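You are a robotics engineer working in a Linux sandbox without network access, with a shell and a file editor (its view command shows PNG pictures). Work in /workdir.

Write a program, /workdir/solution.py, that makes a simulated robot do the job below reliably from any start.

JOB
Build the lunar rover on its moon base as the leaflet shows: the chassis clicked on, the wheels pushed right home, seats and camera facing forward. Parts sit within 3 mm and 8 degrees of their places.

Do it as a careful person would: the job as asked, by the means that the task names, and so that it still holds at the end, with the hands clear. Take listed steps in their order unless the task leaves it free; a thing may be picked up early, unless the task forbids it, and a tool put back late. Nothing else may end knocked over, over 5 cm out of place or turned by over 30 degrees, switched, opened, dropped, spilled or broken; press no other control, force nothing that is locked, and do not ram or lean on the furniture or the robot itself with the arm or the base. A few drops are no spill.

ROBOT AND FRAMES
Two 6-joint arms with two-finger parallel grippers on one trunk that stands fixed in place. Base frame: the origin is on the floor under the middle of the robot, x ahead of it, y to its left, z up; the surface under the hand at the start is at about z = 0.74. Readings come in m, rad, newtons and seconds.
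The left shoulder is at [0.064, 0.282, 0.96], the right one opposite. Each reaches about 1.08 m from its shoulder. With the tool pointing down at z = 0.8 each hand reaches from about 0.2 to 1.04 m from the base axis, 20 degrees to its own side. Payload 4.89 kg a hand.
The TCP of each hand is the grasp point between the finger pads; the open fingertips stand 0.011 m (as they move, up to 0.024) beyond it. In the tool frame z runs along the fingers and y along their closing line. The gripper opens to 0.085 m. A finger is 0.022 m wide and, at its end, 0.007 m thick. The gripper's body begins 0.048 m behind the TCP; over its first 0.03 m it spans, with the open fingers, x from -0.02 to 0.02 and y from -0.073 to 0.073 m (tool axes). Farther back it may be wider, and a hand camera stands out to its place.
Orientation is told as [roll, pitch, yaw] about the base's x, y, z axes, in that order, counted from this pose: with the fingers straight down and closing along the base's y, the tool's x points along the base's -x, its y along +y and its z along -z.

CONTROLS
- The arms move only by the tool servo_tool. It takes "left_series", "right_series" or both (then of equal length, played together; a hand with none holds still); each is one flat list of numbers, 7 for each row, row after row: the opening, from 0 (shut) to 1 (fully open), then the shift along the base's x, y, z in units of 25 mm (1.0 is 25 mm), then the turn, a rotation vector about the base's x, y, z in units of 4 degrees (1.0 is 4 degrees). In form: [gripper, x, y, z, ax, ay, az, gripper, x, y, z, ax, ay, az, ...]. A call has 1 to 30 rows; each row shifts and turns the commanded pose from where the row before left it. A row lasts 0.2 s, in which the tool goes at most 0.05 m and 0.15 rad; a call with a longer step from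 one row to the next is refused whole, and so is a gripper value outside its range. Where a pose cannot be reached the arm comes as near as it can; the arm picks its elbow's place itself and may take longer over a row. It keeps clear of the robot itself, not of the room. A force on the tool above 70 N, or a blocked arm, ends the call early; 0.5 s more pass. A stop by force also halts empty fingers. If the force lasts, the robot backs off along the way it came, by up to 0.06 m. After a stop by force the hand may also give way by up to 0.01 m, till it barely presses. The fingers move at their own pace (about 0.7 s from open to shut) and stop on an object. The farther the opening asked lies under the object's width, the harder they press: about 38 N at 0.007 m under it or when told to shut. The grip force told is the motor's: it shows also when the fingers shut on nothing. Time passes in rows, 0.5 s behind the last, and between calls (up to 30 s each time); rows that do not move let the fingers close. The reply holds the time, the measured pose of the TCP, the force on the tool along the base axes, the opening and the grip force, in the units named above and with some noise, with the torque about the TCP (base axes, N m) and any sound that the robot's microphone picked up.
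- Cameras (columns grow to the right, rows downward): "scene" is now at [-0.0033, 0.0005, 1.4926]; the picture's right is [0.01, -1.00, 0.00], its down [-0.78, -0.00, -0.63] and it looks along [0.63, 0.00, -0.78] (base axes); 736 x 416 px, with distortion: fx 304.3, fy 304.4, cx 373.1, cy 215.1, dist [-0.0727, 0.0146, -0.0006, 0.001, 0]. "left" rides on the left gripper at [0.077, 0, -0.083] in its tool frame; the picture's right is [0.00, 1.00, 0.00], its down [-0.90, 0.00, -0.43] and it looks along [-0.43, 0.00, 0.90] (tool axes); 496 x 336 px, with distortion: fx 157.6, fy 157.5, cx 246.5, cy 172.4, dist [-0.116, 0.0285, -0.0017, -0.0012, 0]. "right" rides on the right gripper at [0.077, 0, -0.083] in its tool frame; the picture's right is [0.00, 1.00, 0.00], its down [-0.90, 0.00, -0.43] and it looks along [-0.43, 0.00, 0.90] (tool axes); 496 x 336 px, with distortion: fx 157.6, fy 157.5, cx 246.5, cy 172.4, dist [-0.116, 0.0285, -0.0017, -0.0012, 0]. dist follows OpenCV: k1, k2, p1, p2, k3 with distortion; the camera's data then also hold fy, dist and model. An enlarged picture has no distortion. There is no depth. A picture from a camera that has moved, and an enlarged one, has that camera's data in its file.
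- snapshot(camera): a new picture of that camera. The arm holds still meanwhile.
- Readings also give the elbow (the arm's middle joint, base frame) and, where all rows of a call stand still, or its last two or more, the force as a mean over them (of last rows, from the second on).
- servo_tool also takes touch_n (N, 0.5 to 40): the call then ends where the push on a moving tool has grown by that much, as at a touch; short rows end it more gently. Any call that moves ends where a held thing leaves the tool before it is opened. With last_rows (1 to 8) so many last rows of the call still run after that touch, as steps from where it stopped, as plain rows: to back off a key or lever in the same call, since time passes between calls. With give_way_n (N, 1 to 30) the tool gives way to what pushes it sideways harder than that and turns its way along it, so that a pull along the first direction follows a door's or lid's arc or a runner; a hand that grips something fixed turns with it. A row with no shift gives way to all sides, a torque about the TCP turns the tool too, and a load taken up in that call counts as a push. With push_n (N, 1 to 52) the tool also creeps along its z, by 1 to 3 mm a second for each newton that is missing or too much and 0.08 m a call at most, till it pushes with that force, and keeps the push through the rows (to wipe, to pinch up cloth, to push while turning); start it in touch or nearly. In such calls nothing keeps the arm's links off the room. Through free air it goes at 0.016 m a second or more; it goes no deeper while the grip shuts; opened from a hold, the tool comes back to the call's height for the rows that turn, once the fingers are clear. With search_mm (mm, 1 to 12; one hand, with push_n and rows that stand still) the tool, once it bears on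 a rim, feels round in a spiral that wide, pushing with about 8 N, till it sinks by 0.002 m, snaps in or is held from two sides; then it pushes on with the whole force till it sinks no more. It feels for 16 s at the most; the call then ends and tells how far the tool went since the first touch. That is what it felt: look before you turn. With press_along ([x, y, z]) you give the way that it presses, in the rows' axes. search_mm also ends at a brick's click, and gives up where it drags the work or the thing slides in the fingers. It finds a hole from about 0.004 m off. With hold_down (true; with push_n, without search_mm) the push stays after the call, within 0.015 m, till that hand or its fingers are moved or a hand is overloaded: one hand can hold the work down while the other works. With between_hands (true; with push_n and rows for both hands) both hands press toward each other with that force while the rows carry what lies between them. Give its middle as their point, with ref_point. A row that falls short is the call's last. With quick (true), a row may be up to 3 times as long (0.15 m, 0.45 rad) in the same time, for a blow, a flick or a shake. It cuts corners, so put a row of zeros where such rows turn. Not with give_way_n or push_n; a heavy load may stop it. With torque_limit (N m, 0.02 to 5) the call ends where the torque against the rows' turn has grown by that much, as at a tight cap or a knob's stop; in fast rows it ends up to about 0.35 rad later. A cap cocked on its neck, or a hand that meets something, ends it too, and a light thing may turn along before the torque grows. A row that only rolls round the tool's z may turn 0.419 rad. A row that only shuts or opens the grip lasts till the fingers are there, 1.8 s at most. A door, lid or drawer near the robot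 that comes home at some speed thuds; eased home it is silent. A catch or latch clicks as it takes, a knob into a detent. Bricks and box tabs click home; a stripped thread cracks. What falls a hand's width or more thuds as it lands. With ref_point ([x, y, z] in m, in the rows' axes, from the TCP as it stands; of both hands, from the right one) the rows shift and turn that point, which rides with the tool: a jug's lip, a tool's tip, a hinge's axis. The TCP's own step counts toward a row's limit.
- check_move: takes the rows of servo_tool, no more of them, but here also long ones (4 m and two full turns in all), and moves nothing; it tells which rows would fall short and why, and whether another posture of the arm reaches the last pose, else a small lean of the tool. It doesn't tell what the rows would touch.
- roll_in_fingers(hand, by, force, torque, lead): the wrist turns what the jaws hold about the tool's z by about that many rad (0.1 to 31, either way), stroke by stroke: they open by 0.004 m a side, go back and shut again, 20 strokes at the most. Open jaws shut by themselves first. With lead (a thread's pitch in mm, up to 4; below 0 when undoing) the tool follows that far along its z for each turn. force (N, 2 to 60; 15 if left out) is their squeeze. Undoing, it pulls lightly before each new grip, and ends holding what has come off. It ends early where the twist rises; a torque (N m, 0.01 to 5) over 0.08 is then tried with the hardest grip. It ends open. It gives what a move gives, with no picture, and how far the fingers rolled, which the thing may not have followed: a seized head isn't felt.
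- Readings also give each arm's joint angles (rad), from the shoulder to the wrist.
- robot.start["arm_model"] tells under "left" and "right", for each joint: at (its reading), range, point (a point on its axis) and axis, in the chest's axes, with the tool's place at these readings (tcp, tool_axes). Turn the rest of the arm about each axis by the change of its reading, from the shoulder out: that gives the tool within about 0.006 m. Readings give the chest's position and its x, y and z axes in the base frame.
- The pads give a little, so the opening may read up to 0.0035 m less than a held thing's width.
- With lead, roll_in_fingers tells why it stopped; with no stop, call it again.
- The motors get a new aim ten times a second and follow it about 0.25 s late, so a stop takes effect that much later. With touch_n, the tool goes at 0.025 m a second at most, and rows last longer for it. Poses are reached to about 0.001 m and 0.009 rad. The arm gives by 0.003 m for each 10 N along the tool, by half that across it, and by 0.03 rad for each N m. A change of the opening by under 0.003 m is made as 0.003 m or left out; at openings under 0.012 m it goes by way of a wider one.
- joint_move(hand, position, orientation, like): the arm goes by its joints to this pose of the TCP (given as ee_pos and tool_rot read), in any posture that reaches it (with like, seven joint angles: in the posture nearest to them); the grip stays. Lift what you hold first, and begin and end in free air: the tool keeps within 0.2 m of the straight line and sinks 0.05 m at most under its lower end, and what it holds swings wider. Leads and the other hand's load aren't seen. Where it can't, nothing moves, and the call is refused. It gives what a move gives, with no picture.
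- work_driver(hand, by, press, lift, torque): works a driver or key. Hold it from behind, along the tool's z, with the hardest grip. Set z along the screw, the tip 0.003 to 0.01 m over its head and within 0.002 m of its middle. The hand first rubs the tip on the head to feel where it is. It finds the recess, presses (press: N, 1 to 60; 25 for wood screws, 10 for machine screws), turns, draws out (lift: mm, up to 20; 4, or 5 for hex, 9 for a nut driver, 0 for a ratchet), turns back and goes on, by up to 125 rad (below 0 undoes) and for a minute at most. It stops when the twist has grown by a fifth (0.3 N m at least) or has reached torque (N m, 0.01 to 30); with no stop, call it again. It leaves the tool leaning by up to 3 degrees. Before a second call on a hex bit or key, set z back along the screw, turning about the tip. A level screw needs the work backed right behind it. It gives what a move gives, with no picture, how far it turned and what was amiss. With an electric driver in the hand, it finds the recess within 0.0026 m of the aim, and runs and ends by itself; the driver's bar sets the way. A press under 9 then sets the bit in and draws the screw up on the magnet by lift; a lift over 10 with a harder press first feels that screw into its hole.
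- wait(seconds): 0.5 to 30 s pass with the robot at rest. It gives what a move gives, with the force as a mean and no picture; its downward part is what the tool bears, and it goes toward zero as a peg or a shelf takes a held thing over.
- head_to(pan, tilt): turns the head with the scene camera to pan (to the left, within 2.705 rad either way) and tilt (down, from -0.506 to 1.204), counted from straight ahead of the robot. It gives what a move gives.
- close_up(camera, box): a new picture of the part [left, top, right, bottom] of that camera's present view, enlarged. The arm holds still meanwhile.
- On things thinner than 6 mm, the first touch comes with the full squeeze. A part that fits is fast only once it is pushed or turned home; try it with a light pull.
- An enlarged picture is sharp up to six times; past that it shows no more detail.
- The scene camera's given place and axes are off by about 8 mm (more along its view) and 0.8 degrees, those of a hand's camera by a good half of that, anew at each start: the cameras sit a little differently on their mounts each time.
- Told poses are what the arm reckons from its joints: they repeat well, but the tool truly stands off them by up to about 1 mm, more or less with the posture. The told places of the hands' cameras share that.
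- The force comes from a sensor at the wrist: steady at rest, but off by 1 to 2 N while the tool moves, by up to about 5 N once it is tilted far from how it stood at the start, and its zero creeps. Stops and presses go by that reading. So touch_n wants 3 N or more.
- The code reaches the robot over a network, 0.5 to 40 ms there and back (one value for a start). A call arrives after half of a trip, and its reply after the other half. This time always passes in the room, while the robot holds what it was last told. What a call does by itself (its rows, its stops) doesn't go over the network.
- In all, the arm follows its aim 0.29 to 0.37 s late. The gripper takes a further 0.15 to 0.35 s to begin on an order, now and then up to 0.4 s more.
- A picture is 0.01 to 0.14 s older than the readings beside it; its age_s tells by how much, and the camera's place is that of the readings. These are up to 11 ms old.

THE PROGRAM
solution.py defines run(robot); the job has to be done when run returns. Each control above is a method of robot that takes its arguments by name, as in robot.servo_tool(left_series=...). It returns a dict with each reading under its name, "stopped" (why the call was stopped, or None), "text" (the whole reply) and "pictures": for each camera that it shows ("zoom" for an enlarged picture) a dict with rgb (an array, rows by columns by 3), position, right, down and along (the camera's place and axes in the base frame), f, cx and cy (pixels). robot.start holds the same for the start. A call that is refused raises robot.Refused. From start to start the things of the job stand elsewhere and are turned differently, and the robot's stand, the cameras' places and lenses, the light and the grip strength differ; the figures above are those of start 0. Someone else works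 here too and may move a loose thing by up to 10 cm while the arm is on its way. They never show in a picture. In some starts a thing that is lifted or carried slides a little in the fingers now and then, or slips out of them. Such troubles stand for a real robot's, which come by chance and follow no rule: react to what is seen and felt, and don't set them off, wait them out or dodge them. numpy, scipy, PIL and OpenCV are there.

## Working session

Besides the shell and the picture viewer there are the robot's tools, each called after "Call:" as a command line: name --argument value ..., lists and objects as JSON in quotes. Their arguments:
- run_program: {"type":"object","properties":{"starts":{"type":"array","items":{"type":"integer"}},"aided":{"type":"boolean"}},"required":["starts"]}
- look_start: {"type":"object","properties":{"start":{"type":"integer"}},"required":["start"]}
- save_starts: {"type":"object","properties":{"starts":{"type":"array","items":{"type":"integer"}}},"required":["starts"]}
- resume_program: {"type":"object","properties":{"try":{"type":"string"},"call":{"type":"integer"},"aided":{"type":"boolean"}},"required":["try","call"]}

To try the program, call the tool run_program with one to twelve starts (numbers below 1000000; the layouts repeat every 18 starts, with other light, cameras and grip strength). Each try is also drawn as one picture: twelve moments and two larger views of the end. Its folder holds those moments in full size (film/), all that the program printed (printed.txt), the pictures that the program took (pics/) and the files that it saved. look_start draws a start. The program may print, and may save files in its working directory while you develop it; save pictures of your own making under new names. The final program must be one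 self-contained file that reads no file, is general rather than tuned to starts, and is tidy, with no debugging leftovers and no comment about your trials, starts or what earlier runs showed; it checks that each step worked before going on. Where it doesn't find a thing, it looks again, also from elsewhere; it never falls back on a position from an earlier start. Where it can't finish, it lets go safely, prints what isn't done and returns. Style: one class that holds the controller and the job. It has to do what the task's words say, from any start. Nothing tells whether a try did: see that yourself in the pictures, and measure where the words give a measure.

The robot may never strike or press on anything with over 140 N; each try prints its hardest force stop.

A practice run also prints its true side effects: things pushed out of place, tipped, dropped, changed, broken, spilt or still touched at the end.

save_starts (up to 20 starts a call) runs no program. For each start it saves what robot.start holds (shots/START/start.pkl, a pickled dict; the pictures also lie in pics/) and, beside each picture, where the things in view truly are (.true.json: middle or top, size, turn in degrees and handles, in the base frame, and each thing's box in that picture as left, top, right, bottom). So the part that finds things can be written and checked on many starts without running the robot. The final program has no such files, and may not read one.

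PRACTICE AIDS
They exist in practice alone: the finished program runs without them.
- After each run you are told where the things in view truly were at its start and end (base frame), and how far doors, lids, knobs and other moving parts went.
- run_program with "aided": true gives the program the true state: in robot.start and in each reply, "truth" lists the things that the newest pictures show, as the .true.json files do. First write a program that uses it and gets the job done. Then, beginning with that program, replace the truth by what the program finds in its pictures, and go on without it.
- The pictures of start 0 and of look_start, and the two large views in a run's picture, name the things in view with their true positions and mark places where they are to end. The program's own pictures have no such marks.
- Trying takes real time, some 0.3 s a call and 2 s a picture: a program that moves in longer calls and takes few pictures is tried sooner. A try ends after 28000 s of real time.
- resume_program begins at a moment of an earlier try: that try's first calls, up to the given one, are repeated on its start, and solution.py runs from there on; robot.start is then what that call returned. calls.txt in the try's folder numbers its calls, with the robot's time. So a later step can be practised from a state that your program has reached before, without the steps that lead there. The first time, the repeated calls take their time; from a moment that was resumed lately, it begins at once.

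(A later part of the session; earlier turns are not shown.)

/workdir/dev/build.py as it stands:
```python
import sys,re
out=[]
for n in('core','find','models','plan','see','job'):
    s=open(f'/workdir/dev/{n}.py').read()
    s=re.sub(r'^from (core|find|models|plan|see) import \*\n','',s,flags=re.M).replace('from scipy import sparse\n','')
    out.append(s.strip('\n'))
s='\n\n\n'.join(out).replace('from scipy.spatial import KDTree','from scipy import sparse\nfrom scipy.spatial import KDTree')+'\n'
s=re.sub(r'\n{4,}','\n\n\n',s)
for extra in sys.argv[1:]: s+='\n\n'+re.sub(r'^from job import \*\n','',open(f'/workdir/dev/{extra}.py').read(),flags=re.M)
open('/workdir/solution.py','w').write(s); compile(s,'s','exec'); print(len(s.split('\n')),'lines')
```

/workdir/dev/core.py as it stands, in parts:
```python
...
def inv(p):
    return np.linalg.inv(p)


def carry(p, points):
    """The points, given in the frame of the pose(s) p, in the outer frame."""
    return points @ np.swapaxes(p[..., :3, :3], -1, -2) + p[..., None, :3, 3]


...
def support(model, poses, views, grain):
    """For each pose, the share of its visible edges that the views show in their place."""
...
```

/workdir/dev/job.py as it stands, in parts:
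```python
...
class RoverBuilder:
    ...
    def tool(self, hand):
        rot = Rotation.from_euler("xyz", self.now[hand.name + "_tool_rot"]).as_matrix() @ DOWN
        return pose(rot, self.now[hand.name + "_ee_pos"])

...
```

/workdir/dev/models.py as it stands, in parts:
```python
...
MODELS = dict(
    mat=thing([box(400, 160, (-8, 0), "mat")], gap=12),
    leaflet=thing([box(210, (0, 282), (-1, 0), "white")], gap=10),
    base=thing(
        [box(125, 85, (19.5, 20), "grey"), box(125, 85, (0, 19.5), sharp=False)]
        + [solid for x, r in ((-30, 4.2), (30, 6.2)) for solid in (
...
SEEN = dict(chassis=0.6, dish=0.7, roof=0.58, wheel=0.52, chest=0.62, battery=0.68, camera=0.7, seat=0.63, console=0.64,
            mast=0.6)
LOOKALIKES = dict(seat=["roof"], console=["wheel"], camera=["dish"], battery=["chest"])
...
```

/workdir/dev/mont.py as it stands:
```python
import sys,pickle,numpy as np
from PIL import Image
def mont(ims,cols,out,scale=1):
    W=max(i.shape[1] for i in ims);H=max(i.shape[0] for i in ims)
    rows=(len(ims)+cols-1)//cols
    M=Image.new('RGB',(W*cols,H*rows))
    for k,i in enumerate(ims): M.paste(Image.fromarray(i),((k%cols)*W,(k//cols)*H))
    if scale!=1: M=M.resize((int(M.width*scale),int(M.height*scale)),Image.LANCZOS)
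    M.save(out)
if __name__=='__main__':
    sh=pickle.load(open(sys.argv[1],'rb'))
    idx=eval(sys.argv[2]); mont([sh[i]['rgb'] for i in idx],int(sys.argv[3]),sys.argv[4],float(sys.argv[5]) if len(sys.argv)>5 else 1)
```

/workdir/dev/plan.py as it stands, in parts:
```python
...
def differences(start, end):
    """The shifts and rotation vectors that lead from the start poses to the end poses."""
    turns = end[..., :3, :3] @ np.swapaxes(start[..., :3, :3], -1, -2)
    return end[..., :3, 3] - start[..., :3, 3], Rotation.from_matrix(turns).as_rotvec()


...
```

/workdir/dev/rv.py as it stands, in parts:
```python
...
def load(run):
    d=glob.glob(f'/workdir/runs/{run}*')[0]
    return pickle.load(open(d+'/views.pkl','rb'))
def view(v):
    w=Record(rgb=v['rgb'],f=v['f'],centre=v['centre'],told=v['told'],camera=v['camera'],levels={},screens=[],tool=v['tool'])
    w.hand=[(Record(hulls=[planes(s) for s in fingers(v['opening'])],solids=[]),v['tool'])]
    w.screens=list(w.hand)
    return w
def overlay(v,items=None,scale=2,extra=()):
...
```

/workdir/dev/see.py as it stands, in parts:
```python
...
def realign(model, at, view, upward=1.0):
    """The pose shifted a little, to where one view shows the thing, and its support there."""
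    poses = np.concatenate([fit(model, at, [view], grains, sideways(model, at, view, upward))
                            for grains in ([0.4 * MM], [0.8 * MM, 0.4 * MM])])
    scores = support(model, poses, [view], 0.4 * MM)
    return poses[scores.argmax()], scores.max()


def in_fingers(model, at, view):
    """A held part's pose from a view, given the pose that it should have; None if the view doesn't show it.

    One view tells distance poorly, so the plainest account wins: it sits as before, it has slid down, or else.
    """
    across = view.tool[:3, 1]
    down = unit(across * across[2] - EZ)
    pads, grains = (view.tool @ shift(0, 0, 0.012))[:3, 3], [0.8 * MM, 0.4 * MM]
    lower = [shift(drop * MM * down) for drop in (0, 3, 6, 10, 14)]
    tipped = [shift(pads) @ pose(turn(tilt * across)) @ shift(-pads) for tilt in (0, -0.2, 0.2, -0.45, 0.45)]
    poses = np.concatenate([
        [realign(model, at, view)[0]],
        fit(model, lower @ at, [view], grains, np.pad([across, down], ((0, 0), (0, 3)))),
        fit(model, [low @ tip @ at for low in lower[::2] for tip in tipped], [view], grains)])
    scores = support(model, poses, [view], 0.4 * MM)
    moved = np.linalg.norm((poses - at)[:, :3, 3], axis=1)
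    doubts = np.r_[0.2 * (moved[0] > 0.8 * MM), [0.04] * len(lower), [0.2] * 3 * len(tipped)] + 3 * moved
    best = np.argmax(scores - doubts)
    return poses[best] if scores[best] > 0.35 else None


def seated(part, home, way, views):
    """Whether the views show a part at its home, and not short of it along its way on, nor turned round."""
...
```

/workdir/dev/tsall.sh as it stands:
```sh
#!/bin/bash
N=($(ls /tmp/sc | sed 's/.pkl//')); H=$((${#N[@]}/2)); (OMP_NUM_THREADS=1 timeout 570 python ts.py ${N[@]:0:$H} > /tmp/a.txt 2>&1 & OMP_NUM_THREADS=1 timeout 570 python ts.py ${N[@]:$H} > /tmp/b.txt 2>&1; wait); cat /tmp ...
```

```bash
cd /workdir/dev; cat > t23.py <<'EOF'
from rv import *
import sys,see
np.set_printoptions(precision=1,suppress=True,linewidth=200)
LAST=[0]
def sup(*a): LAST[0]=support(*a); return LAST[0]
see.support=sup
for run in sys.argv[1:]:
  V=load(run); held=None
  for i,v in enumerate(V):
    if not v['load']: held=None; continue
    if V[i-1]['load'] and V[i-1]['call']==v['call']-1 and v['f']<V[i-1]['f']: continue
    w=view(v); m=MODELS[v['load']]; tool=v['tool']; w.screens+=[(MODELS[k],at) for k,at,b in v['things'] if b]
    first=held is None
    if first: held=v['held']
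    at=in_fingers(m,tool@held,w); s=LAST[0]
    if at is None: print(run,v['call'],v['load'],'NONE',s.max()); continue
    c=lambda H: carry(H,m.middle[None])[0]*1e3
    H=inv(tool)@at; d=c(H)-c(held); r=np.degrees(differences(held,H)[1])
    if v['load']in('wheel',): r[0]=0
    if np.abs(d).max()>.7 or np.abs(r).max()>1 or s[0]<.5: print(run,v['call'],v['load'],'*'*first,'d',d,'r',r,f'{s[0]:.2f}/{s[1:6].max():.2f}/{s[6:].max():.2f}')
    held=H
EOF
(python t23.py 019_start2 019_start3 019_start0 > /tmp/a.txt 2>&1 & python t23.py 019_start4 019_start5 019_start6 > /tmp/b.txt 2>&1; wait); cat /tmp/a.txt /tmp/b.txt
```

```text
019_start2 397 camera  d [ 1.2  0.1 -1.6] r [-0.6 -1.1 -0.2] 0.62/0.60/0.89
019_start3 535 camera * d [-0.3  0.1 -0.2] r [ 0. -0.  0.] 0.47/0.51/0.58
019_start3 539 camera  d [-0.1  0.1 -0. ] r [ 0. -0. -0.] 0.49/0.49/0.60
019_start3 762 mast  d [-0.1  0.1 -0.1] r [ 0. -0. -0.] 0.49/0.48/0.48
019_start3 768 mast  d [-0.1  0.1 -0.1] r [ 0. -0. -0.] 0.47/0.49/0.45
019_start0 289 wheel * d [0.7 0.1 1.1] r [ 0.   0.4 -0.4] 0.90/0.72/0.93
019_start4 213 wheel * d [-0.   0.  -1.2] r [ 0.  0. -0.] 0.74/0.85/0.87
019_start4 448 camera * d [ 0.7 -0.1 -1.6] r [-1.   0.4  0.4] 0.48/0.54/0.71
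019_start4 557 dish * d [ 0.   1.1 -0.8] r [-6.1 -0.6  0.8] 0.34/0.37/0.67
019_start4 603 dish * d [-0.4  0.4 -0.7] r [-1.6 -3.7 -0.6] 0.43/0.43/0.70
019_start5 205 wheel * d [ 0.2 -0.3  3.2] r [ 0.   1.5 -0.5] 0.76/0.58/0.89
019_start5 313 seat * d [1.1 0.  0.9] r [-0.4  0.  -0.9] 0.82/0.71/0.87
019_start5 438 camera  d [-0.1  0.1 -0.1] r [0. 0. 0.] 0.49/0.51/0.65
019_start5 497 roof * d [-0.  -0.   3.7] r [-0. -0.  0.] 0.63/0.60/0.70
019_start5 526 mast  d [-0.2 -0.  -0.1] r [ 0. -0.  0.] 0.42/0.43/0.46
019_start6 545 chest * d [ 0.5 -0.  -0.6] r [ 1.5  0.9 -0.9] 0.62/0.63/0.82
```

```bash
cd /workdir/dev; cat > t24.py <<'EOF'
from rv import *
ims=[]
for run,c in(('019_start3',535),('019_start4',448),('019_start5',438),('019_start3',762),('019_start5',526),('019_start2',397)):
    v={v['call']:v for v in load(run)}[c]; m=MODELS[v['load']]; w=view(v)
    at,s=realign(m,v['tool']@v['held'],w)
    ims.append(overlay(v,[(m,at)],scale=2)[100:560,200:800])
mont(ims,3,'/tmp/o.png')
EOF
python t24.py
```

```text
(no output)
```

View /tmp/o.png

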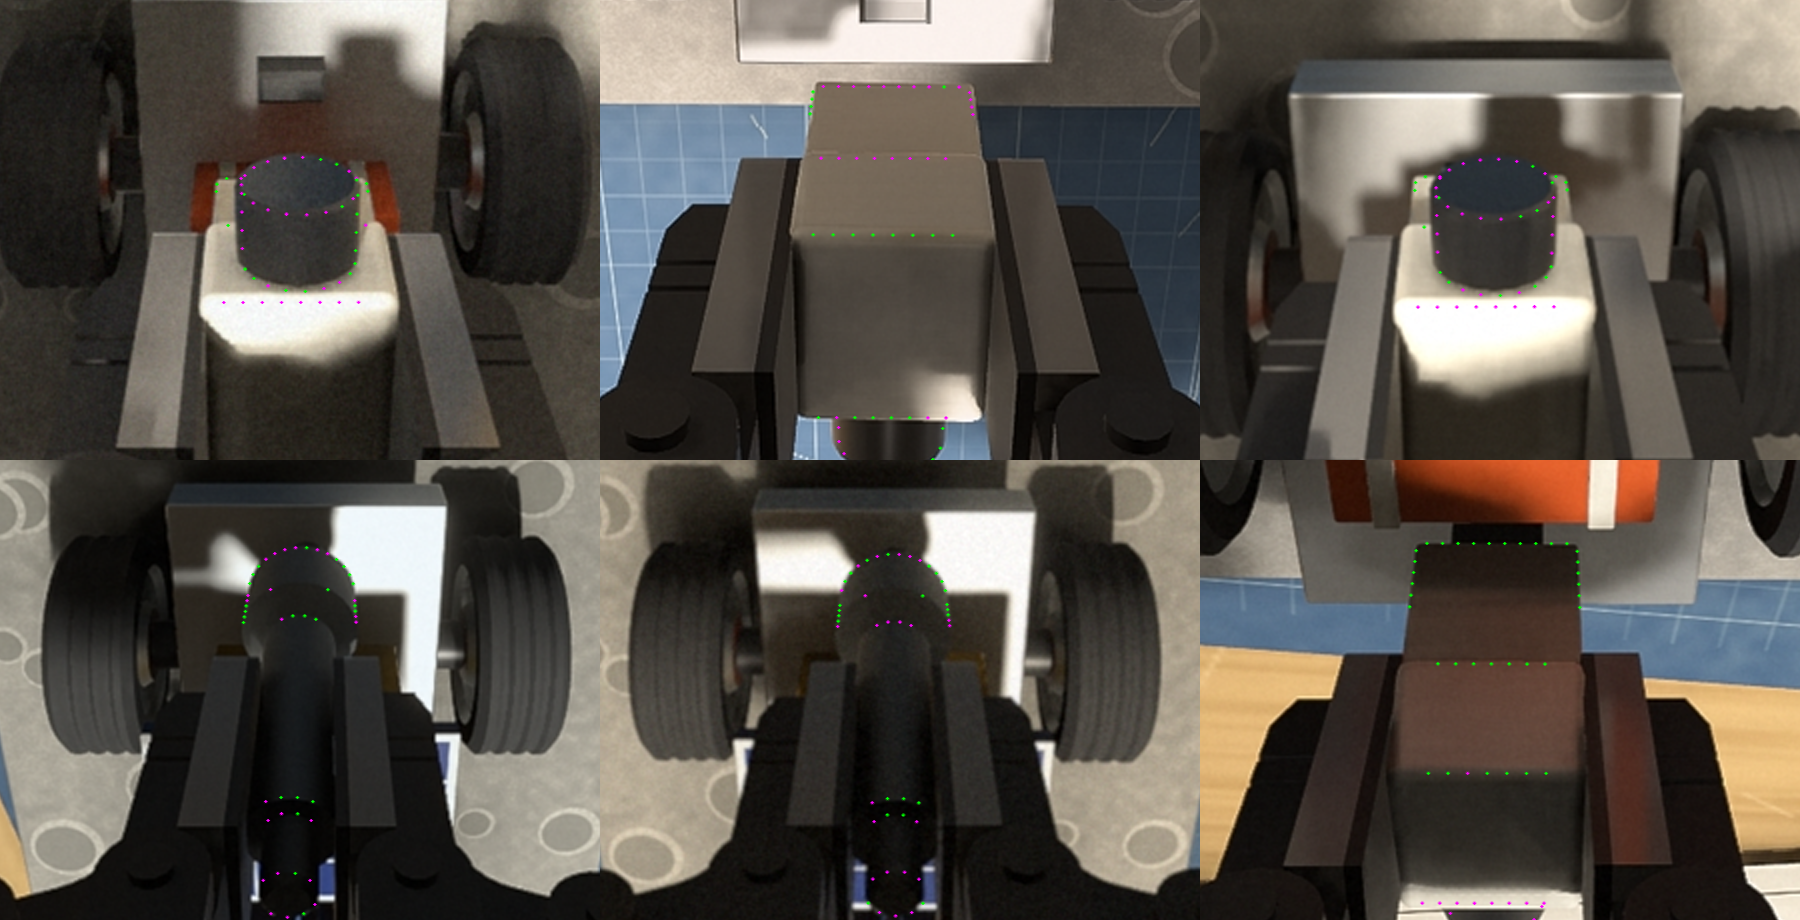

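```bash
cd /workdir/dev; sed -i 's/return poses\[best\] if scores\[best\] > 0.35 else None/return poses[best] if scores[best] > 0.28 else None/' see.py; python build.py debug; python -m pyflakes ../solution.py 2>/dev/null | head
```

```text
1720 lines
```

Call:
run_program --starts '[79,80,81,82,83,84,85,86,87,88,89,90]' --aided true

```text
start 79: the program did not end by itself; ended at 59 s after 42 calls; force stops 0; side effects: none; picture: runs/022_start79/film.png
truly, at the start (base frame, m): moon base middle [0.682, 0.0, 0.772], turned -90.0 degrees; rover wheel middle [0.547, -0.199, 0.772], turned -90.0 degrees; rover wheel middle [0.607, -0.199, 0.772], turned -90.0 degrees; rover wheel middle [0.547, -0.299, 0.772], turned -90.0 degrees; rover wheel middle [0.607, -0.299, 0.772], turned -90.0 degrees; rover seat middle [0.59, 0.299, 0.767], turned 83.0 degrees; rover seat middle [0.566, 0.376, 0.767], turned -81.0 degrees; control console middle [0.642, 0.425, 0.747], turned 48.0 degrees; sample chest middle [0.512, 0.301, 0.758], turned -86.0 degrees; rover camera middle [0.644, 0.215, 0.767], turned -134.0 degrees; battery block middle [0.54, 0.061, 0.763], turned 178.0 degrees; solar roof middle [0.752, -0.2, 0.755], turned 125.0 degrees; aerial mast middle [0.664, -0.347, 0.784], turned 7.0 degrees; aerial dish middle [0.494, -0.375, 0.755], turned 100.0 degrees; rover chassis middle [0.743, 0.267, 0.76], turned -87.0 degrees; rover board middle [0.662, 0.0, 0.748], turned -90.0 degrees
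truly, at the end (base frame, m): moon base middle [0.682, 0.0, 0.772], turned -90.0 degrees; rover wheel middle [0.547, -0.199, 0.772], turned -90.0 degrees; rover wheel middle [0.607, -0.199, 0.772], turned -90.0 degrees; rover wheel middle [0.547, -0.299, 0.772], turned -90.0 degrees; rover wheel middle [0.607, -0.299, 0.772], turned -90.0 degrees; rover seat middle [0.59, 0.299, 0.767], turned 83.0 degrees; rover seat middle [0.566, 0.376, 0.767], turned -81.0 degrees; control console middle [0.642, 0.425, 0.747], turned 48.0 degrees; sample chest middle [0.512, 0.301, 0.758], turned -86.0 degrees; rover camera middle [0.644, 0.215, 0.767], turned -134.0 degrees; battery block middle [0.54, 0.061, 0.763], turned 178.0 degrees; solar roof middle [0.752, -0.2, 0.755], turned 125.0 degrees; aerial mast middle [0.664, -0.347, 0.784], turned 7.0 degrees; aerial dish middle [0.494, -0.375, 0.755], turned 100.0 degrees; rover chassis middle [0.743, 0.267, 0.76], turned -87.0 degrees; rover board middle [0.662, 0.0, 0.748], turned -90.0 degrees

start 80: the program ran to its end; ended at 705 s after 372 calls; force stops 0; side effects: none; picture: runs/022_start80/film.png
truly, at the start (base frame, m): moon base middle [0.582, -0.05, 0.772], turned -90.0 degrees; rover wheel middle [0.447, -0.249, 0.772], turned -90.0 degrees; rover wheel middle [0.507, -0.249, 0.772], turned -90.0 degrees; rover wheel middle [0.447, -0.349, 0.772], turned -90.0 degrees; rover wheel middle [0.507, -0.349, 0.772], turned -90.0 degrees; rover seat middle [0.483, 0.3, 0.767], turned -106.0 degrees; rover seat middle [0.423, 0.302, 0.767], turned 31.0 degrees; control console middle [0.513, 0.348, 0.763], turned -3.0 degrees; sample chest middle [0.463, 0.213, 0.758], turned 24.0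 degrees; rover camera middle [0.499, 0.159, 0.767], turned -141.0 degrees; battery block middle [0.39, 0.114, 0.76], turned -93.0 degrees; solar roof middle [0.714, -0.308, 0.755], turned -175.0 degrees; aerial mast middle [0.71, -0.106, 0.784], turned 52.0 degrees; aerial dish middle [0.473, -0.48, 0.756], turned -151.0 degrees; rover chassis middle [0.622, 0.22, 0.76], turned -87.0 degrees; folded blue t-shirt middle [0.787, 0.54, 0.771], turned -89.0 degrees
truly, at the end (base frame, m): moon base middle [0.582, -0.05, 0.772], turned -90.0 degrees; rover wheel middle [0.625, 0.014, 0.793], turned -90.0 degrees; rover wheel middle [0.539, 0.014, 0.793], turned -90.0 degrees; rover wheel middle [0.625, -0.114, 0.793], turned -90.0 degrees; rover wheel middle [0.539, -0.114, 0.793], turned -90.0 degrees; rover seat middle [0.567, -0.059, 0.819], turned -90.0 degrees; rover seat middle [0.597, -0.059, 0.819], turned -90.0 degrees; control console middle [0.581, -0.033, 0.816], turned -90.0 degrees; sample chest middle [0.463, 0.213, 0.758], turned 25.0 degrees; rover camera middle [0.499, 0.159, 0.767], turned -141.0 degrees; battery block middle [0.39, 0.114, 0.76], turned -93.0 degrees; solar roof middle [0.714, -0.308, 0.755], turned -175.0 degrees; aerial mast middle [0.71, -0.106, 0.784], turned 52.0 degrees; aerial dish middle [0.473, -0.48, 0.756], turned -151.0 degrees; rover chassis middle [0.582, -0.05, 0.8], turned -90.0 degrees
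Setback: the console isn't in its place
Giving up: the console can't be gripped where it lies
Not done: console, chest, camera, battery, roof, mast, dish

start 81: the program did not end by itself; ended at 66 s after 41 calls; force stops 0; side effects: none; picture: runs/022_start81/film.png
truly, at the start (base frame, m): moon base middle [0.693, -0.028, 0.772], turned -89.0 degrees; rover wheel middle [0.497, -0.298, 0.772], turned -90.0 degrees; rover wheel middle [0.557, -0.298, 0.772], turned -90.0 degrees; rover wheel middle [0.497, -0.398, 0.772], turned -90.0 degrees; rover wheel middle [0.557, -0.398, 0.772], turned -90.0 degrees; rover seat middle [0.643, 0.276, 0.767], turned 74.0 degrees; rover seat middle [0.466, 0.316, 0.759], turned -108.0 degrees; control console middle [0.548, 0.228, 0.763], turned 42.0 degrees; sample chest middle [0.468, 0.235, 0.758], turned -29.0 degrees; rover camera middle [0.516, 0.118, 0.767], turned 12.0 degrees; battery block middle [0.516, 0.023, 0.763], turned 137.0 degrees; solar roof middle [0.646, -0.241, 0.755], turned -177.0 degrees; aerial mast middle [0.822, -0.384, 0.748], turned 92.0 degrees; aerial dish middle [0.691, -0.497, 0.763], turned -115.0 degrees; rover chassis middle [0.706, 0.187, 0.76], turned -179.0 degrees; rover board middle [0.612, -0.1, 0.748], turned -90.0 degrees
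truly, at the end (base frame, m): moon base middle [0.693, -0.028, 0.772], turned -89.0 degrees; rover wheel middle [0.497, -0.298, 0.772], turned -90.0 degrees; rover wheel middle [0.557, -0.298, 0.772], turned -90.0 degrees; rover wheel middle [0.497, -0.398, 0.772], turned -90.0 degrees; rover wheel middle [0.557, -0.398, 0.772], turned -90.0 degrees; rover seat middle [0.643, 0.276, 0.767], turned 74.0 degrees; rover seat middle [0.466, 0.316, 0.759], turned -108.0 degrees; control console middle [0.548, 0.228, 0.763], turned 42.0 degrees; sample chest middle [0.468, 0.235, 0.758], turned -29.0 degrees; rover camera middle [0.516, 0.118, 0.767], turned 12.0 degrees; battery block middle [0.516, 0.023, 0.763], turned 137.0 degrees; solar roof middle [0.646, -0.241, 0.755], turned -177.0 degrees; aerial mast middle [0.822, -0.384, 0.748], turned 92.0 degrees; aerial dish middle [0.691, -0.497, 0.763], turned -115.0 degrees; rover chassis middle [0.706, 0.187, 0.76], turned -179.0 degrees; rover leaflet middle [0.921, -0.1, 0.873], turned -89.0 degrees

start 82: the program ran to its end; ended at 1074 s after 544 calls; force stops 0; side effects: none; picture: runs/022_start82/film.png
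truly, at the start (base frame, m): moon base middle [0.665, -0.02, 0.772], turned 7.0 degrees; rover wheel middle [0.535, -0.274, 0.772], turned -89.0 degrees; rover wheel middle [0.594, -0.273, 0.772], turned -89.0 degrees; rover wheel middle [0.536, -0.374, 0.772], turned -89.0 degrees; rover wheel middle [0.596, -0.373, 0.772], turned -89.0 degrees; rover seat middle [0.608, 0.273, 0.767], turned -54.0 degrees; rover seat middle [0.551, 0.302, 0.767], turned 55.0 degrees; control console middle [0.545, 0.246, 0.763], turned -32.0 degrees; sample chest middle [0.627, 0.31, 0.758], turned 131.0 degrees; rover camera middle [0.584, 0.122, 0.767], turned -83.0 degrees; battery block middle [0.489, 0.208, 0.763], turned -22.0 degrees; solar roof middle [0.492, -0.415, 0.755], turned 164.0 degrees; aerial mast middle [0.528, -0.196, 0.784], turned -96.0 degrees; aerial dish middle [0.731, -0.486, 0.757], turned -130.0 degrees; rover chassis middle [0.766, 0.245, 0.76], turned -158.0 degrees; rover board middle [0.647, -0.074, 0.748], turned -89.0 degrees
truly, at the end (base frame, m): moon base middle [0.665, -0.02, 0.772], turned 7.0 degrees; rover wheel middle [0.596, 0.015, 0.793], turned 7.0 degrees; rover wheel middle [0.606, -0.071, 0.793], turned 7.0 degrees; rover wheel middle [0.723, 0.031, 0.793], turned 7.0 degrees; rover wheel middle [0.733, -0.055, 0.793], turned 7.0 degrees; rover seat middle [0.675, -0.033, 0.819], turned 7.0 degrees; rover seat middle [0.671, -0.004, 0.819], turned 7.0 degrees; control console middle [0.642, -0.023, 0.815], turned 7.0 degrees; sample chest middle [0.61, -0.027, 0.81], turned -173.0 degrees; rover camera middle [0.572, -0.031, 0.819], turned 7.0 degrees; battery block middle [0.716, -0.013, 0.815], turned 7.0 degrees; solar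 roof middle [0.716, -0.013, 0.829], turned -173.0 degrees; aerial mast middle [0.752, -0.009, 0.836], turned -112.0 degrees; aerial dish middle [0.751, -0.009, 0.877], turned 160.0 degrees; rover chassis middle [0.665, -0.02, 0.8], turned 7.0 degrees
Setback: the console isn't where it was
The rover is built.

start 83: the program ran to its end; ended at 1003 s after 553 calls; force stops 0; side effects: none; picture: runs/022_start83/film.png
truly, at the start (base frame, m): moon base middle [0.732, -0.05, 0.772], turned -90.0 degrees; rover wheel middle [0.597, -0.248, 0.772], turned -90.0 degrees; rover wheel middle [0.657, -0.248, 0.772], turned -90.0 degrees; rover wheel middle [0.597, -0.348, 0.772], turned -90.0 degrees; rover wheel middle [0.657, -0.348, 0.772], turned -90.0 degrees; rover seat middle [0.643, 0.294, 0.767], turned 175.0 degrees; rover seat middle [0.583, 0.293, 0.767], turned -62.0 degrees; control console middle [0.583, 0.383, 0.751], turned 83.0 degrees; sample chest middle [0.611, 0.237, 0.758], turned 45.0 degrees; rover camera middle [0.662, 0.144, 0.767], turned 15.0 degrees; battery block middle [0.857, 0.044, 0.763], turned -28.0 degrees; solar roof middle [0.541, -0.24, 0.752], turned -170.0 degrees; aerial mast middle [0.751, -0.415, 0.784], turned -5.0 degrees; aerial dish middle [0.599, -0.439, 0.763], turned -135.0 degrees; rover chassis middle [0.772, 0.22, 0.76], turned -87.0 degrees; rover board middle [0.712, -0.05, 0.748], turned -90.0 degrees
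truly, at the end (base frame, m): moon base middle [0.732, -0.05, 0.772], turned -90.0 degrees; rover wheel middle [0.775, 0.014, 0.793], turned -90.0 degrees; rover wheel middle [0.689, 0.014, 0.793], turned -90.0 degrees; rover wheel middle [0.775, -0.114, 0.793], turned -90.0 degrees; rover wheel middle [0.688, -0.114, 0.793], turned -90.0 degrees; rover seat middle [0.717, -0.059, 0.819], turned -90.0 degrees; rover seat middle [0.746, -0.059, 0.819], turned -90.0 degrees; control console middle [0.731, -0.027, 0.815], turned -90.0 degrees; sample chest middle [0.731, 0.005, 0.81], turned -90.0 degrees; rover camera middle [0.732, 0.042, 0.819], turned -90.0 degrees; battery block middle [0.731, -0.102, 0.815], turned -90.0 degrees; solar roof middle [0.731, -0.102, 0.829], turned 90.0 degrees; aerial mast middle [0.731, -0.138, 0.836], turned 74.0 degrees; aerial dish middle [0.731, -0.138, 0.877], turned -121.0 degrees; rover chassis middle [0.732, -0.05, 0.8], turned -90.0 degrees
Setback: row 1 steps farther than a row can; nothing moved
The rover is built.

start 84: the program ran to its end; ended at 1273 s after 643 calls; force stops 0; side effects: none; picture: runs/022_start84/film.png
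truly, at the start (base frame, m): moon base middle [0.732, 0.094, 0.772], turned 170.0 degrees; rover wheel middle [0.597, -0.149, 0.772], turned -90.0 degrees; rover wheel middle [0.657, -0.149, 0.772], turned -90.0 degrees; rover wheel middle [0.597, -0.249, 0.772], turned -90.0 degrees; rover wheel middle [0.657, -0.249, 0.772], turned -90.0 degrees; rover seat middle [0.637, 0.474, 0.752], turned 172.0 degrees; rover seat middle [0.584, 0.449, 0.767], turned -165.0 degrees; control console middle [0.696, 0.31, 0.763], turned -55.0 degrees; sample chest middle [0.57, 0.342, 0.758], turned 149.0 degrees; rover camera middle [0.651, 0.246, 0.767], turned -84.0 degrees; battery block middle [0.565, 0.244, 0.763], turned 176.0 degrees; solar roof middle [0.689, -0.07, 0.755], turned -130.0 degrees; aerial mast middle [0.538, -0.328, 0.776], turned -172.0 degrees; aerial dish middle [0.836, -0.223, 0.763], turned 154.0 degrees; rover chassis middle [0.781, 0.417, 0.76], turned -173.0 degrees; rover board middle [0.712, 0.05, 0.748], turned -90.0 degrees
truly, at the end (base frame, m): moon base middle [0.732, 0.094, 0.772], turned 170.0 degrees; rover wheel middle [0.787, 0.04, 0.793], turned -10.0 degrees; rover wheel middle [0.803, 0.125, 0.793], turned -10.0 degrees; rover wheel middle [0.662, 0.063, 0.793], turned -10.0 degrees; rover wheel middle [0.677, 0.148, 0.793], turned -10.0 degrees; rover seat middle [0.721, 0.082, 0.819], turned 170.0 degrees; rover seat middle [0.726, 0.11, 0.819], turned 170.0 degrees; control console middle [0.754, 0.09, 0.815], turned 170.0 degrees; sample chest middle [0.786, 0.084, 0.81], turned 170.0 degrees; rover camera middle [0.823, 0.078, 0.819], turned 170.0 degrees; battery block middle [0.681, 0.104, 0.815], turned 170.0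 degrees; solar roof middle [0.681, 0.104, 0.829], turned 170.0 degrees; aerial mast middle [0.645, 0.109, 0.836], turned 169.0 degrees; aerial dish middle [0.646, 0.11, 0.877], turned 164.0 degrees; rover chassis middle [0.732, 0.094, 0.8], turned 170.0 degrees
Setback: the fingers met something on the way to the wheel
Setback: the fingers met something on the way to the wheel
Setback: the fingers met something on the way to the wheel
The rover is built.

start 85: the program did not end by itself; ended at 62 s after 38 calls; force stops 0; side effects: none; picture: runs/022_start85/film.png
truly, at the start (base frame, m): moon base middle [0.632, 0.05, 0.772], turned -90.0 degrees; rover wheel middle [0.497, -0.148, 0.772], turned -90.0 degrees; rover wheel middle [0.557, -0.148, 0.772], turned -90.0 degrees; rover wheel middle [0.497, -0.248, 0.772], turned -90.0 degrees; rover wheel middle [0.557, -0.248, 0.772], turned -90.0 degrees; rover seat middle [0.567, 0.4, 0.767], turned -82.0 degrees; rover seat middle [0.496, 0.36, 0.767], turned 88.0 degrees; control console middle [0.503, 0.319, 0.763], turned 170.0 degrees; sample chest middle [0.568, 0.449, 0.758], turned 37.0 degrees; rover camera middle [0.575, 0.222, 0.767], turned -4.0 degrees; battery block middle [0.443, 0.058, 0.761], turned -98.0 degrees; solar roof middle [0.756, -0.22, 0.755], turned -160.0 degrees; aerial mast middle [0.75, -0.14, 0.784], turned -73.0 degrees; aerial dish middle [0.613, -0.27, 0.763], turned -149.0 degrees; rover chassis middle [0.672, 0.32, 0.76], turned -87.0 degrees; rover board middle [0.612, 0.05, 0.748], turned -90.0 degrees
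truly, at the end (base frame, m): moon base middle [0.632, 0.05, 0.772], turned -90.0 degrees; rover wheel middle [0.497, -0.148, 0.772], turned -90.0 degrees; rover wheel middle [0.557, -0.148, 0.772], turned -90.0 degrees; rover wheel middle [0.497, -0.248, 0.772], turned -90.0 degrees; rover wheel middle [0.557, -0.248, 0.772], turned -90.0 degrees; rover seat middle [0.567, 0.4, 0.767], turned -82.0 degrees; rover seat middle [0.496, 0.36, 0.767], turned 88.0 degrees; control console middle [0.503, 0.319, 0.763], turned 170.0 degrees; sample chest middle [0.568, 0.449, 0.758], turned 37.0 degrees; rover camera middle [0.575, 0.222, 0.767], turned -4.0 degrees; battery block middle [0.443, 0.058, 0.761], turned -98.0 degrees; solar roof middle [0.756, -0.22, 0.755], turned -160.0 degrees; aerial mast middle [0.75, -0.14, 0.784], turned -73.0 degrees; aerial dish middle [0.613, -0.27, 0.763], turned -149.0 degrees; rover chassis middle [0.672, 0.32, 0.76], turned -87.0 degrees; rover board middle [0.612, 0.05, 0.748], turned -90.0 degrees

start 86: the program ran to its end; ended at 1036 s after 600 calls; force stops 0; side effects: none; picture: runs/022_start86/film.png
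truly, at the start (base frame, m): moon base middle [0.582, 0.0, 0.772], turned -90.0 degrees; rover wheel middle [0.447, -0.198, 0.772], turned -90.0 degrees; rover wheel middle [0.507, -0.198, 0.772], turned -90.0 degrees; rover wheel middle [0.447, -0.298, 0.772], turned -90.0 degrees; rover wheel middle [0.507, -0.298, 0.772], turned -90.0 degrees; rover seat middle [0.505, 0.415, 0.764], turned -146.0 degrees; rover seat middle [0.476, 0.362, 0.767], turned -2.0 degrees; control console middle [0.479, 0.283, 0.763], turned -21.0 degrees; sample chest middle [0.453, 0.416, 0.755], turned 149.0 degrees; rover camera middle [0.538, 0.152, 0.767], turned -4.0 degrees; battery block middle [0.472, 0.156, 0.763], turned 85.0 degrees; solar roof middle [0.395, 0.047, 0.753], turned -33.0 degrees; aerial mast middle [0.593, -0.288, 0.784], turned -180.0 degrees; aerial dish middle [0.542, -0.412, 0.757], turned 131.0 degrees; rover chassis middle [0.632, 0.303, 0.76], turned 67.0 degrees; rover board middle [0.562, 0.0, 0.748], turned -90.0 degrees
truly, at the end (base frame, m): moon base middle [0.582, 0.0, 0.772], turned -90.0 degrees; rover wheel middle [0.625, 0.064, 0.793], turned -90.0 degrees; rover wheel middle [0.538, 0.064, 0.793], turned -90.0 degrees; rover wheel middle [0.625, -0.064, 0.793], turned -90.0 degrees; rover wheel middle [0.539, -0.064, 0.793], turned -90.0 degrees; rover seat middle [0.596, -0.009, 0.819], turned -89.0 degrees; rover seat middle [0.567, -0.009, 0.819], turned -90.0 degrees; control console middle [0.582, 0.023, 0.815], turned -89.0 degrees; sample chest middle [0.582, 0.055, 0.81], turned 91.0 degrees; rover camera middle [0.581, 0.092, 0.819], turned -90.0 degrees; battery block middle [0.582, -0.052, 0.815], turned 90.0 degrees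; solar roof middle [0.582, -0.051, 0.829], turned -90.0 degrees; aerial mast middle [0.582, -0.088, 0.836], turned -89.0 degrees; aerial dish middle [0.582, -0.088, 0.877], turned -125.0 degrees; rover chassis middle [0.582, 0.0, 0.8], turned -90.0 degrees
The rover is built.

start 87: the program ran to its end; ended at 957 s after 524 calls; force stops 0; side effects: none; picture: runs/022_start87/film.png
truly, at the start (base frame, m): moon base middle [0.557, -0.032, 0.772], turned 81.0 degrees; rover wheel middle [0.397, -0.249, 0.772], turned -90.0 degrees; rover wheel middle [0.457, -0.249, 0.772], turned -90.0 degrees; rover wheel middle [0.397, -0.349, 0.772], turned -90.0 degrees; rover wheel middle [0.457, -0.349, 0.772], turned -90.0 degrees; rover seat middle [0.448, 0.367, 0.759], turned -31.0 degrees; rover seat middle [0.394, 0.334, 0.767], turned -32.0 degrees; control console middle [0.512, 0.352, 0.763], turned 104.0 degrees; sample chest middle [0.446, 0.218, 0.758], turned -1.0 degrees; rover camera middle [0.45, 0.172, 0.767], turned -10.0 degrees; battery block middle [0.396, 0.105, 0.763], turned 7.0 degrees; solar roof middle [0.639, -0.36, 0.755], turned 52.0 degrees; aerial mast middle [0.382, -0.047, 0.784], turned -55.0 degrees; aerial dish middle [0.334, -0.175, 0.755], turned -60.0 degrees; rover chassis middle [0.572, 0.22, 0.76], turned -87.0 degrees; rover leaflet middle [0.799, 0.058, 0.873], turned -89.0 degrees
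truly, at the end (base frame, m): moon base middle [0.557, -0.032, 0.772], turned 81.0 degrees; rover wheel middle [0.505, -0.089, 0.793], turned -99.0 degrees; rover wheel middle [0.59, -0.102, 0.793], turned -99.0 degrees; rover wheel middle [0.524, 0.038, 0.793], turned -99.0 degrees; rover wheel middle [0.609, 0.025, 0.793], turned -99.0 degrees; rover seat middle [0.544, -0.021, 0.819], turned 82.0 degrees; rover seat middle [0.572, -0.025, 0.819], turned 82.0 degrees; control console middle [0.553, -0.054, 0.815], turned 82.0 degrees; sample chest middle [0.549, -0.086, 0.81], turned 82.0 degrees; rover camera middle [0.543, -0.123, 0.819], turned 82.0 degrees; battery block middle [0.565, 0.019, 0.815], turned -98.0 degrees; solar roof middle [0.565, 0.019, 0.829], turned 82.0 degrees; aerial mast middle [0.57, 0.055, 0.836], turned -10.0 degrees; aerial dish middle [0.57, 0.054, 0.877], turned -24.0 degrees; rover chassis middle [0.557, -0.032, 0.8], turned 81.0 degrees
The rover is built.

start 88: the program ran to its end; ended at 1196 s after 589 calls; force stops 0; side effects: none; picture: runs/022_start88/film.png
truly, at the start (base frame, m): moon base middle [0.633, 0.034, 0.772], turned -90.0 degrees; rover wheel middle [0.498, -0.165, 0.772], turned -90.0 degrees; rover wheel middle [0.558, -0.165, 0.772], turned -90.0 degrees; rover wheel middle [0.499, -0.265, 0.772], turned -90.0 degrees; rover wheel middle [0.559, -0.265, 0.772], turned -90.0 degrees; rover seat middle [0.567, 0.384, 0.767], turned -82.0 degrees; rover seat middle [0.506, 0.449, 0.759], turned -107.0 degrees; control console middle [0.566, 0.451, 0.751], turned -91.0 degrees; sample chest middle [0.488, 0.327, 0.758], turned -56.0 degrees; rover camera middle [0.555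, 0.206, 0.767], turned -128.0 degrees; battery block middle [0.439, 0.131, 0.76], turned -46.0 degrees; solar roof middle [0.535, -0.337, 0.755], turned -179.0 degrees; aerial mast middle [0.472, -0.34, 0.784], turned 6.0 degrees; aerial dish middle [0.618, -0.24, 0.763], turned 146.0 degrees; rover chassis middle [0.672, 0.304, 0.76], turned -87.0 degrees; rover board middle [0.613, 0.034, 0.748], turned -90.0 degrees
truly, at the end (base frame, m): moon base middle [0.633, 0.034, 0.772], turned -90.0 degrees; rover wheel middle [0.676, 0.098, 0.793], turned -90.0 degrees; rover wheel middle [0.59, 0.098, 0.793], turned -90.0 degrees; rover wheel middle [0.676, -0.03, 0.793], turned -90.0 degrees; rover wheel middle [0.59, -0.03, 0.793], turned -90.0 degrees; rover seat middle [0.618, 0.025, 0.819], turned -90.0 degrees; rover seat middle [0.647, 0.025, 0.819], turned -90.0 degrees; control console middle [0.633, 0.056, 0.815], turned -90.0 degrees; sample chest middle [0.633, 0.089, 0.81], turned -90.0 degrees; rover camera middle [0.633, 0.126, 0.819], turned -90.0 degrees; battery block middle [0.633, -0.018, 0.815], turned 90.0 degrees; solar roof middle [0.633, -0.018, 0.829], turned -91.0 degrees; aerial mast middle [0.633, -0.054, 0.836], turned 103.0 degrees; aerial dish middle [0.633, -0.054, 0.877], turned 149.0 degrees; rover chassis middle [0.633, 0.034, 0.8], turned -90.0 degrees
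Setback: the fingers didn't close on the console
The rover is built.

start 89: the program did not end by itself; ended at 60 s after 44 calls; force stops 0; side effects: none; picture: runs/022_start89/film.png
truly, at the start (base frame, m): moon base middle [0.672, -0.114, 0.772], turned -91.0 degrees; rover wheel middle [0.533, -0.31, 0.772], turned -91.0 degrees; rover wheel middle [0.593, -0.311, 0.772], turned -91.0 degrees; rover wheel middle [0.531, -0.41, 0.772], turned -91.0 degrees; rover wheel middle [0.591, -0.411, 0.772], turned -91.0 degrees; rover seat middle [0.572, 0.317, 0.752], turned -136.0 degrees; rover seat middle [0.556, 0.22, 0.767], turned -78.0 degrees; control console middle [0.589, 0.14, 0.763], turned 7.0 degrees; sample chest middle [0.611, 0.23, 0.758], turned 109.0 degrees; rover camera middle [0.595, 0.084, 0.767], turned -85.0 degrees; battery block middle [0.512, -0.03, 0.763], turned 97.0 degrees; solar roof middle [0.504, -0.505, 0.755], turned 114.0 degrees; aerial mast middle [0.787, -0.378, 0.784], turned -138.0 degrees; aerial dish middle [0.768, -0.473, 0.763], turned -89.0 degrees; rover chassis middle [0.717, 0.155, 0.76], turned -88.0 degrees; rover board middle [0.652, -0.114, 0.748], turned -91.0 degrees
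truly, at the end (base frame, m): moon base middle [0.672, -0.114, 0.772], turned -91.0 degrees; rover wheel middle [0.533, -0.31, 0.772], turned -91.0 degrees; rover wheel middle [0.593, -0.311, 0.772], turned -91.0 degrees; rover wheel middle [0.531, -0.41, 0.772], turned -91.0 degrees; rover wheel middle [0.591, -0.411, 0.772], turned -91.0 degrees; rover seat middle [0.572, 0.317, 0.752], turned -136.0 degrees; rover seat middle [0.556, 0.22, 0.767], turned -78.0 degrees; control console middle [0.589, 0.14, 0.763], turned 7.0 degrees; sample chest middle [0.611, 0.23, 0.758], turned 109.0 degrees; rover camera middle [0.595, 0.084, 0.767], turned -85.0 degrees; battery block middle [0.512, -0.03, 0.763], turned 97.0 degrees; solar roof middle [0.504, -0.505, 0.755], turned 114.0 degrees; aerial mast middle [0.787, -0.378, 0.784], turned -138.0 degrees; aerial dish middle [0.768, -0.473, 0.763], turned -89.0 degrees; rover chassis middle [0.717, 0.155, 0.76], turned -88.0 degrees; rover board middle [0.652, -0.114, 0.748], turned -91.0 degrees

start 90: the program did not end by itself; ended at 55 s after 38 calls; force stops 0; side effects: none; picture: runs/022_start90/film.png
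truly, at the start (base frame, m): moon base middle [0.651, -0.018, 0.772], turned -95.0 degrees; rover wheel middle [0.497, -0.198, 0.772], turned -90.0 degrees; rover wheel middle [0.557, -0.198, 0.772], turned -90.0 degrees; rover wheel middle [0.497, -0.298, 0.772], turned -90.0 degrees; rover wheel middle [0.557, -0.298, 0.772], turned -90.0 degrees; rover seat middle [0.558, 0.384, 0.767], turned 127.0 degrees; rover seat middle [0.497, 0.35, 0.767], turned -95.0 degrees; control console middle [0.57, 0.315, 0.763], turned -88.0 degrees; sample chest middle [0.635, 0.414, 0.755], turned -170.0 degrees; rover camera middle [0.561, 0.223, 0.767], turned -78.0 degrees; battery block middle [0.488, -0.002, 0.763], turned -49.0 degrees; solar roof middle [0.767, -0.307, 0.755], turned -28.0 degrees; aerial mast middle [0.453, -0.314, 0.784], turned 7.0 degrees; aerial dish middle [0.579, -0.418, 0.755], turned -30.0 degrees; rover chassis middle [0.672, 0.27, 0.76], turned -87.0 degrees; rover board middle [0.612, 0.0, 0.748], turned -90.0 degrees
truly, at the end (base frame, m): moon base middle [0.651, -0.018, 0.772], turned -95.0 degrees; rover wheel middle [0.497, -0.198, 0.772], turned -90.0 degrees; rover wheel middle [0.557, -0.198, 0.772], turned -90.0 degrees; rover wheel middle [0.497, -0.298, 0.772], turned -90.0 degrees; rover wheel middle [0.557, -0.298, 0.772], turned -90.0 degrees; rover seat middle [0.558, 0.384, 0.767], turned 127.0 degrees; rover seat middle [0.497, 0.35, 0.767], turned -95.0 degrees; control console middle [0.57, 0.315, 0.763], turned -88.0 degrees; sample chest middle [0.635, 0.414, 0.755], turned -170.0 degrees; rover camera middle [0.561, 0.223, 0.767], turned -78.0 degrees; battery block middle [0.488, -0.002, 0.763], turned -49.0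 degrees; solar roof middle [0.767, -0.307, 0.755], turned -28.0 degrees; aerial mast middle [0.453, -0.314, 0.784], turned 7.0 degrees; aerial dish middle [0.579, -0.418, 0.755], turned -30.0 degrees; rover chassis middle [0.672, 0.27, 0.76], turned -87.0 degrees; rover board middle [0.612, 0.0, 0.748], turned -90.0 degrees
```

```bash
cd /workdir; for s in 79 81 85 89 90; do ls runs/022_start$s | tr '\n' ' '; tail -3 runs/022_start$s/printed.txt; tail -2 runs/022_start$s/log.txt | cut -c1-200; done; grep -h "mem " runs/022_start*/log.txt | sed 's/.*mem/mem/' | tr '\n' ' '; cat /sys/fs/cgroup/memory.events /sys/fs/cgroup/memory.max /sys/fs/cgroup/memory.peak 2>/dev/null; dmesg 2>/dev/null | tail -5
```

```text
calls.txt film film.png log.txt pics printed.txt solution.py   35 # 42  flat base 0.85 [680.81  -0.89 748.  ]
  36 # 42  flat leaflet 0.83 [900.18  19.19 740.34]
calls.txt film film.png log.txt pics printed.txt solution.py  143 # 41  flat base 0.85 [692.82 -27.74 748.  ]
 180 # 41  flat leaflet 0.80 [ 832.05 -100.79  740.34]
calls.txt film film.png log.txt pics printed.txt solution.py  255 # 38  flat base 0.86 [631.42  50.48 748.  ]
 256 # 38  flat leaflet 0.80 [820.25 151.65 740.34]
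calls.txt film film.png log.txt pics printed.txt solution.py   37 # 44  flat base 0.85 [ 672.12 -113.63  748.  ]
  37 # 44  flat leaflet 0.82 [ 894.23 -110.36  740.34]
calls.txt film film.png log.txt pics printed.txt solution.py  137 # 38  flat base 0.87 [651.14 -17.46 748.  ]
 138 # 38  flat leaflet 0.80 [826.21 117.34 740.34]
mem 738 mem 738 mem 741 mem 613 mem 613 mem 793 mem 793 mem 740 mem 740 mem 740 mem 740 mem 704 mem 723 mem 652 mem 652 
```

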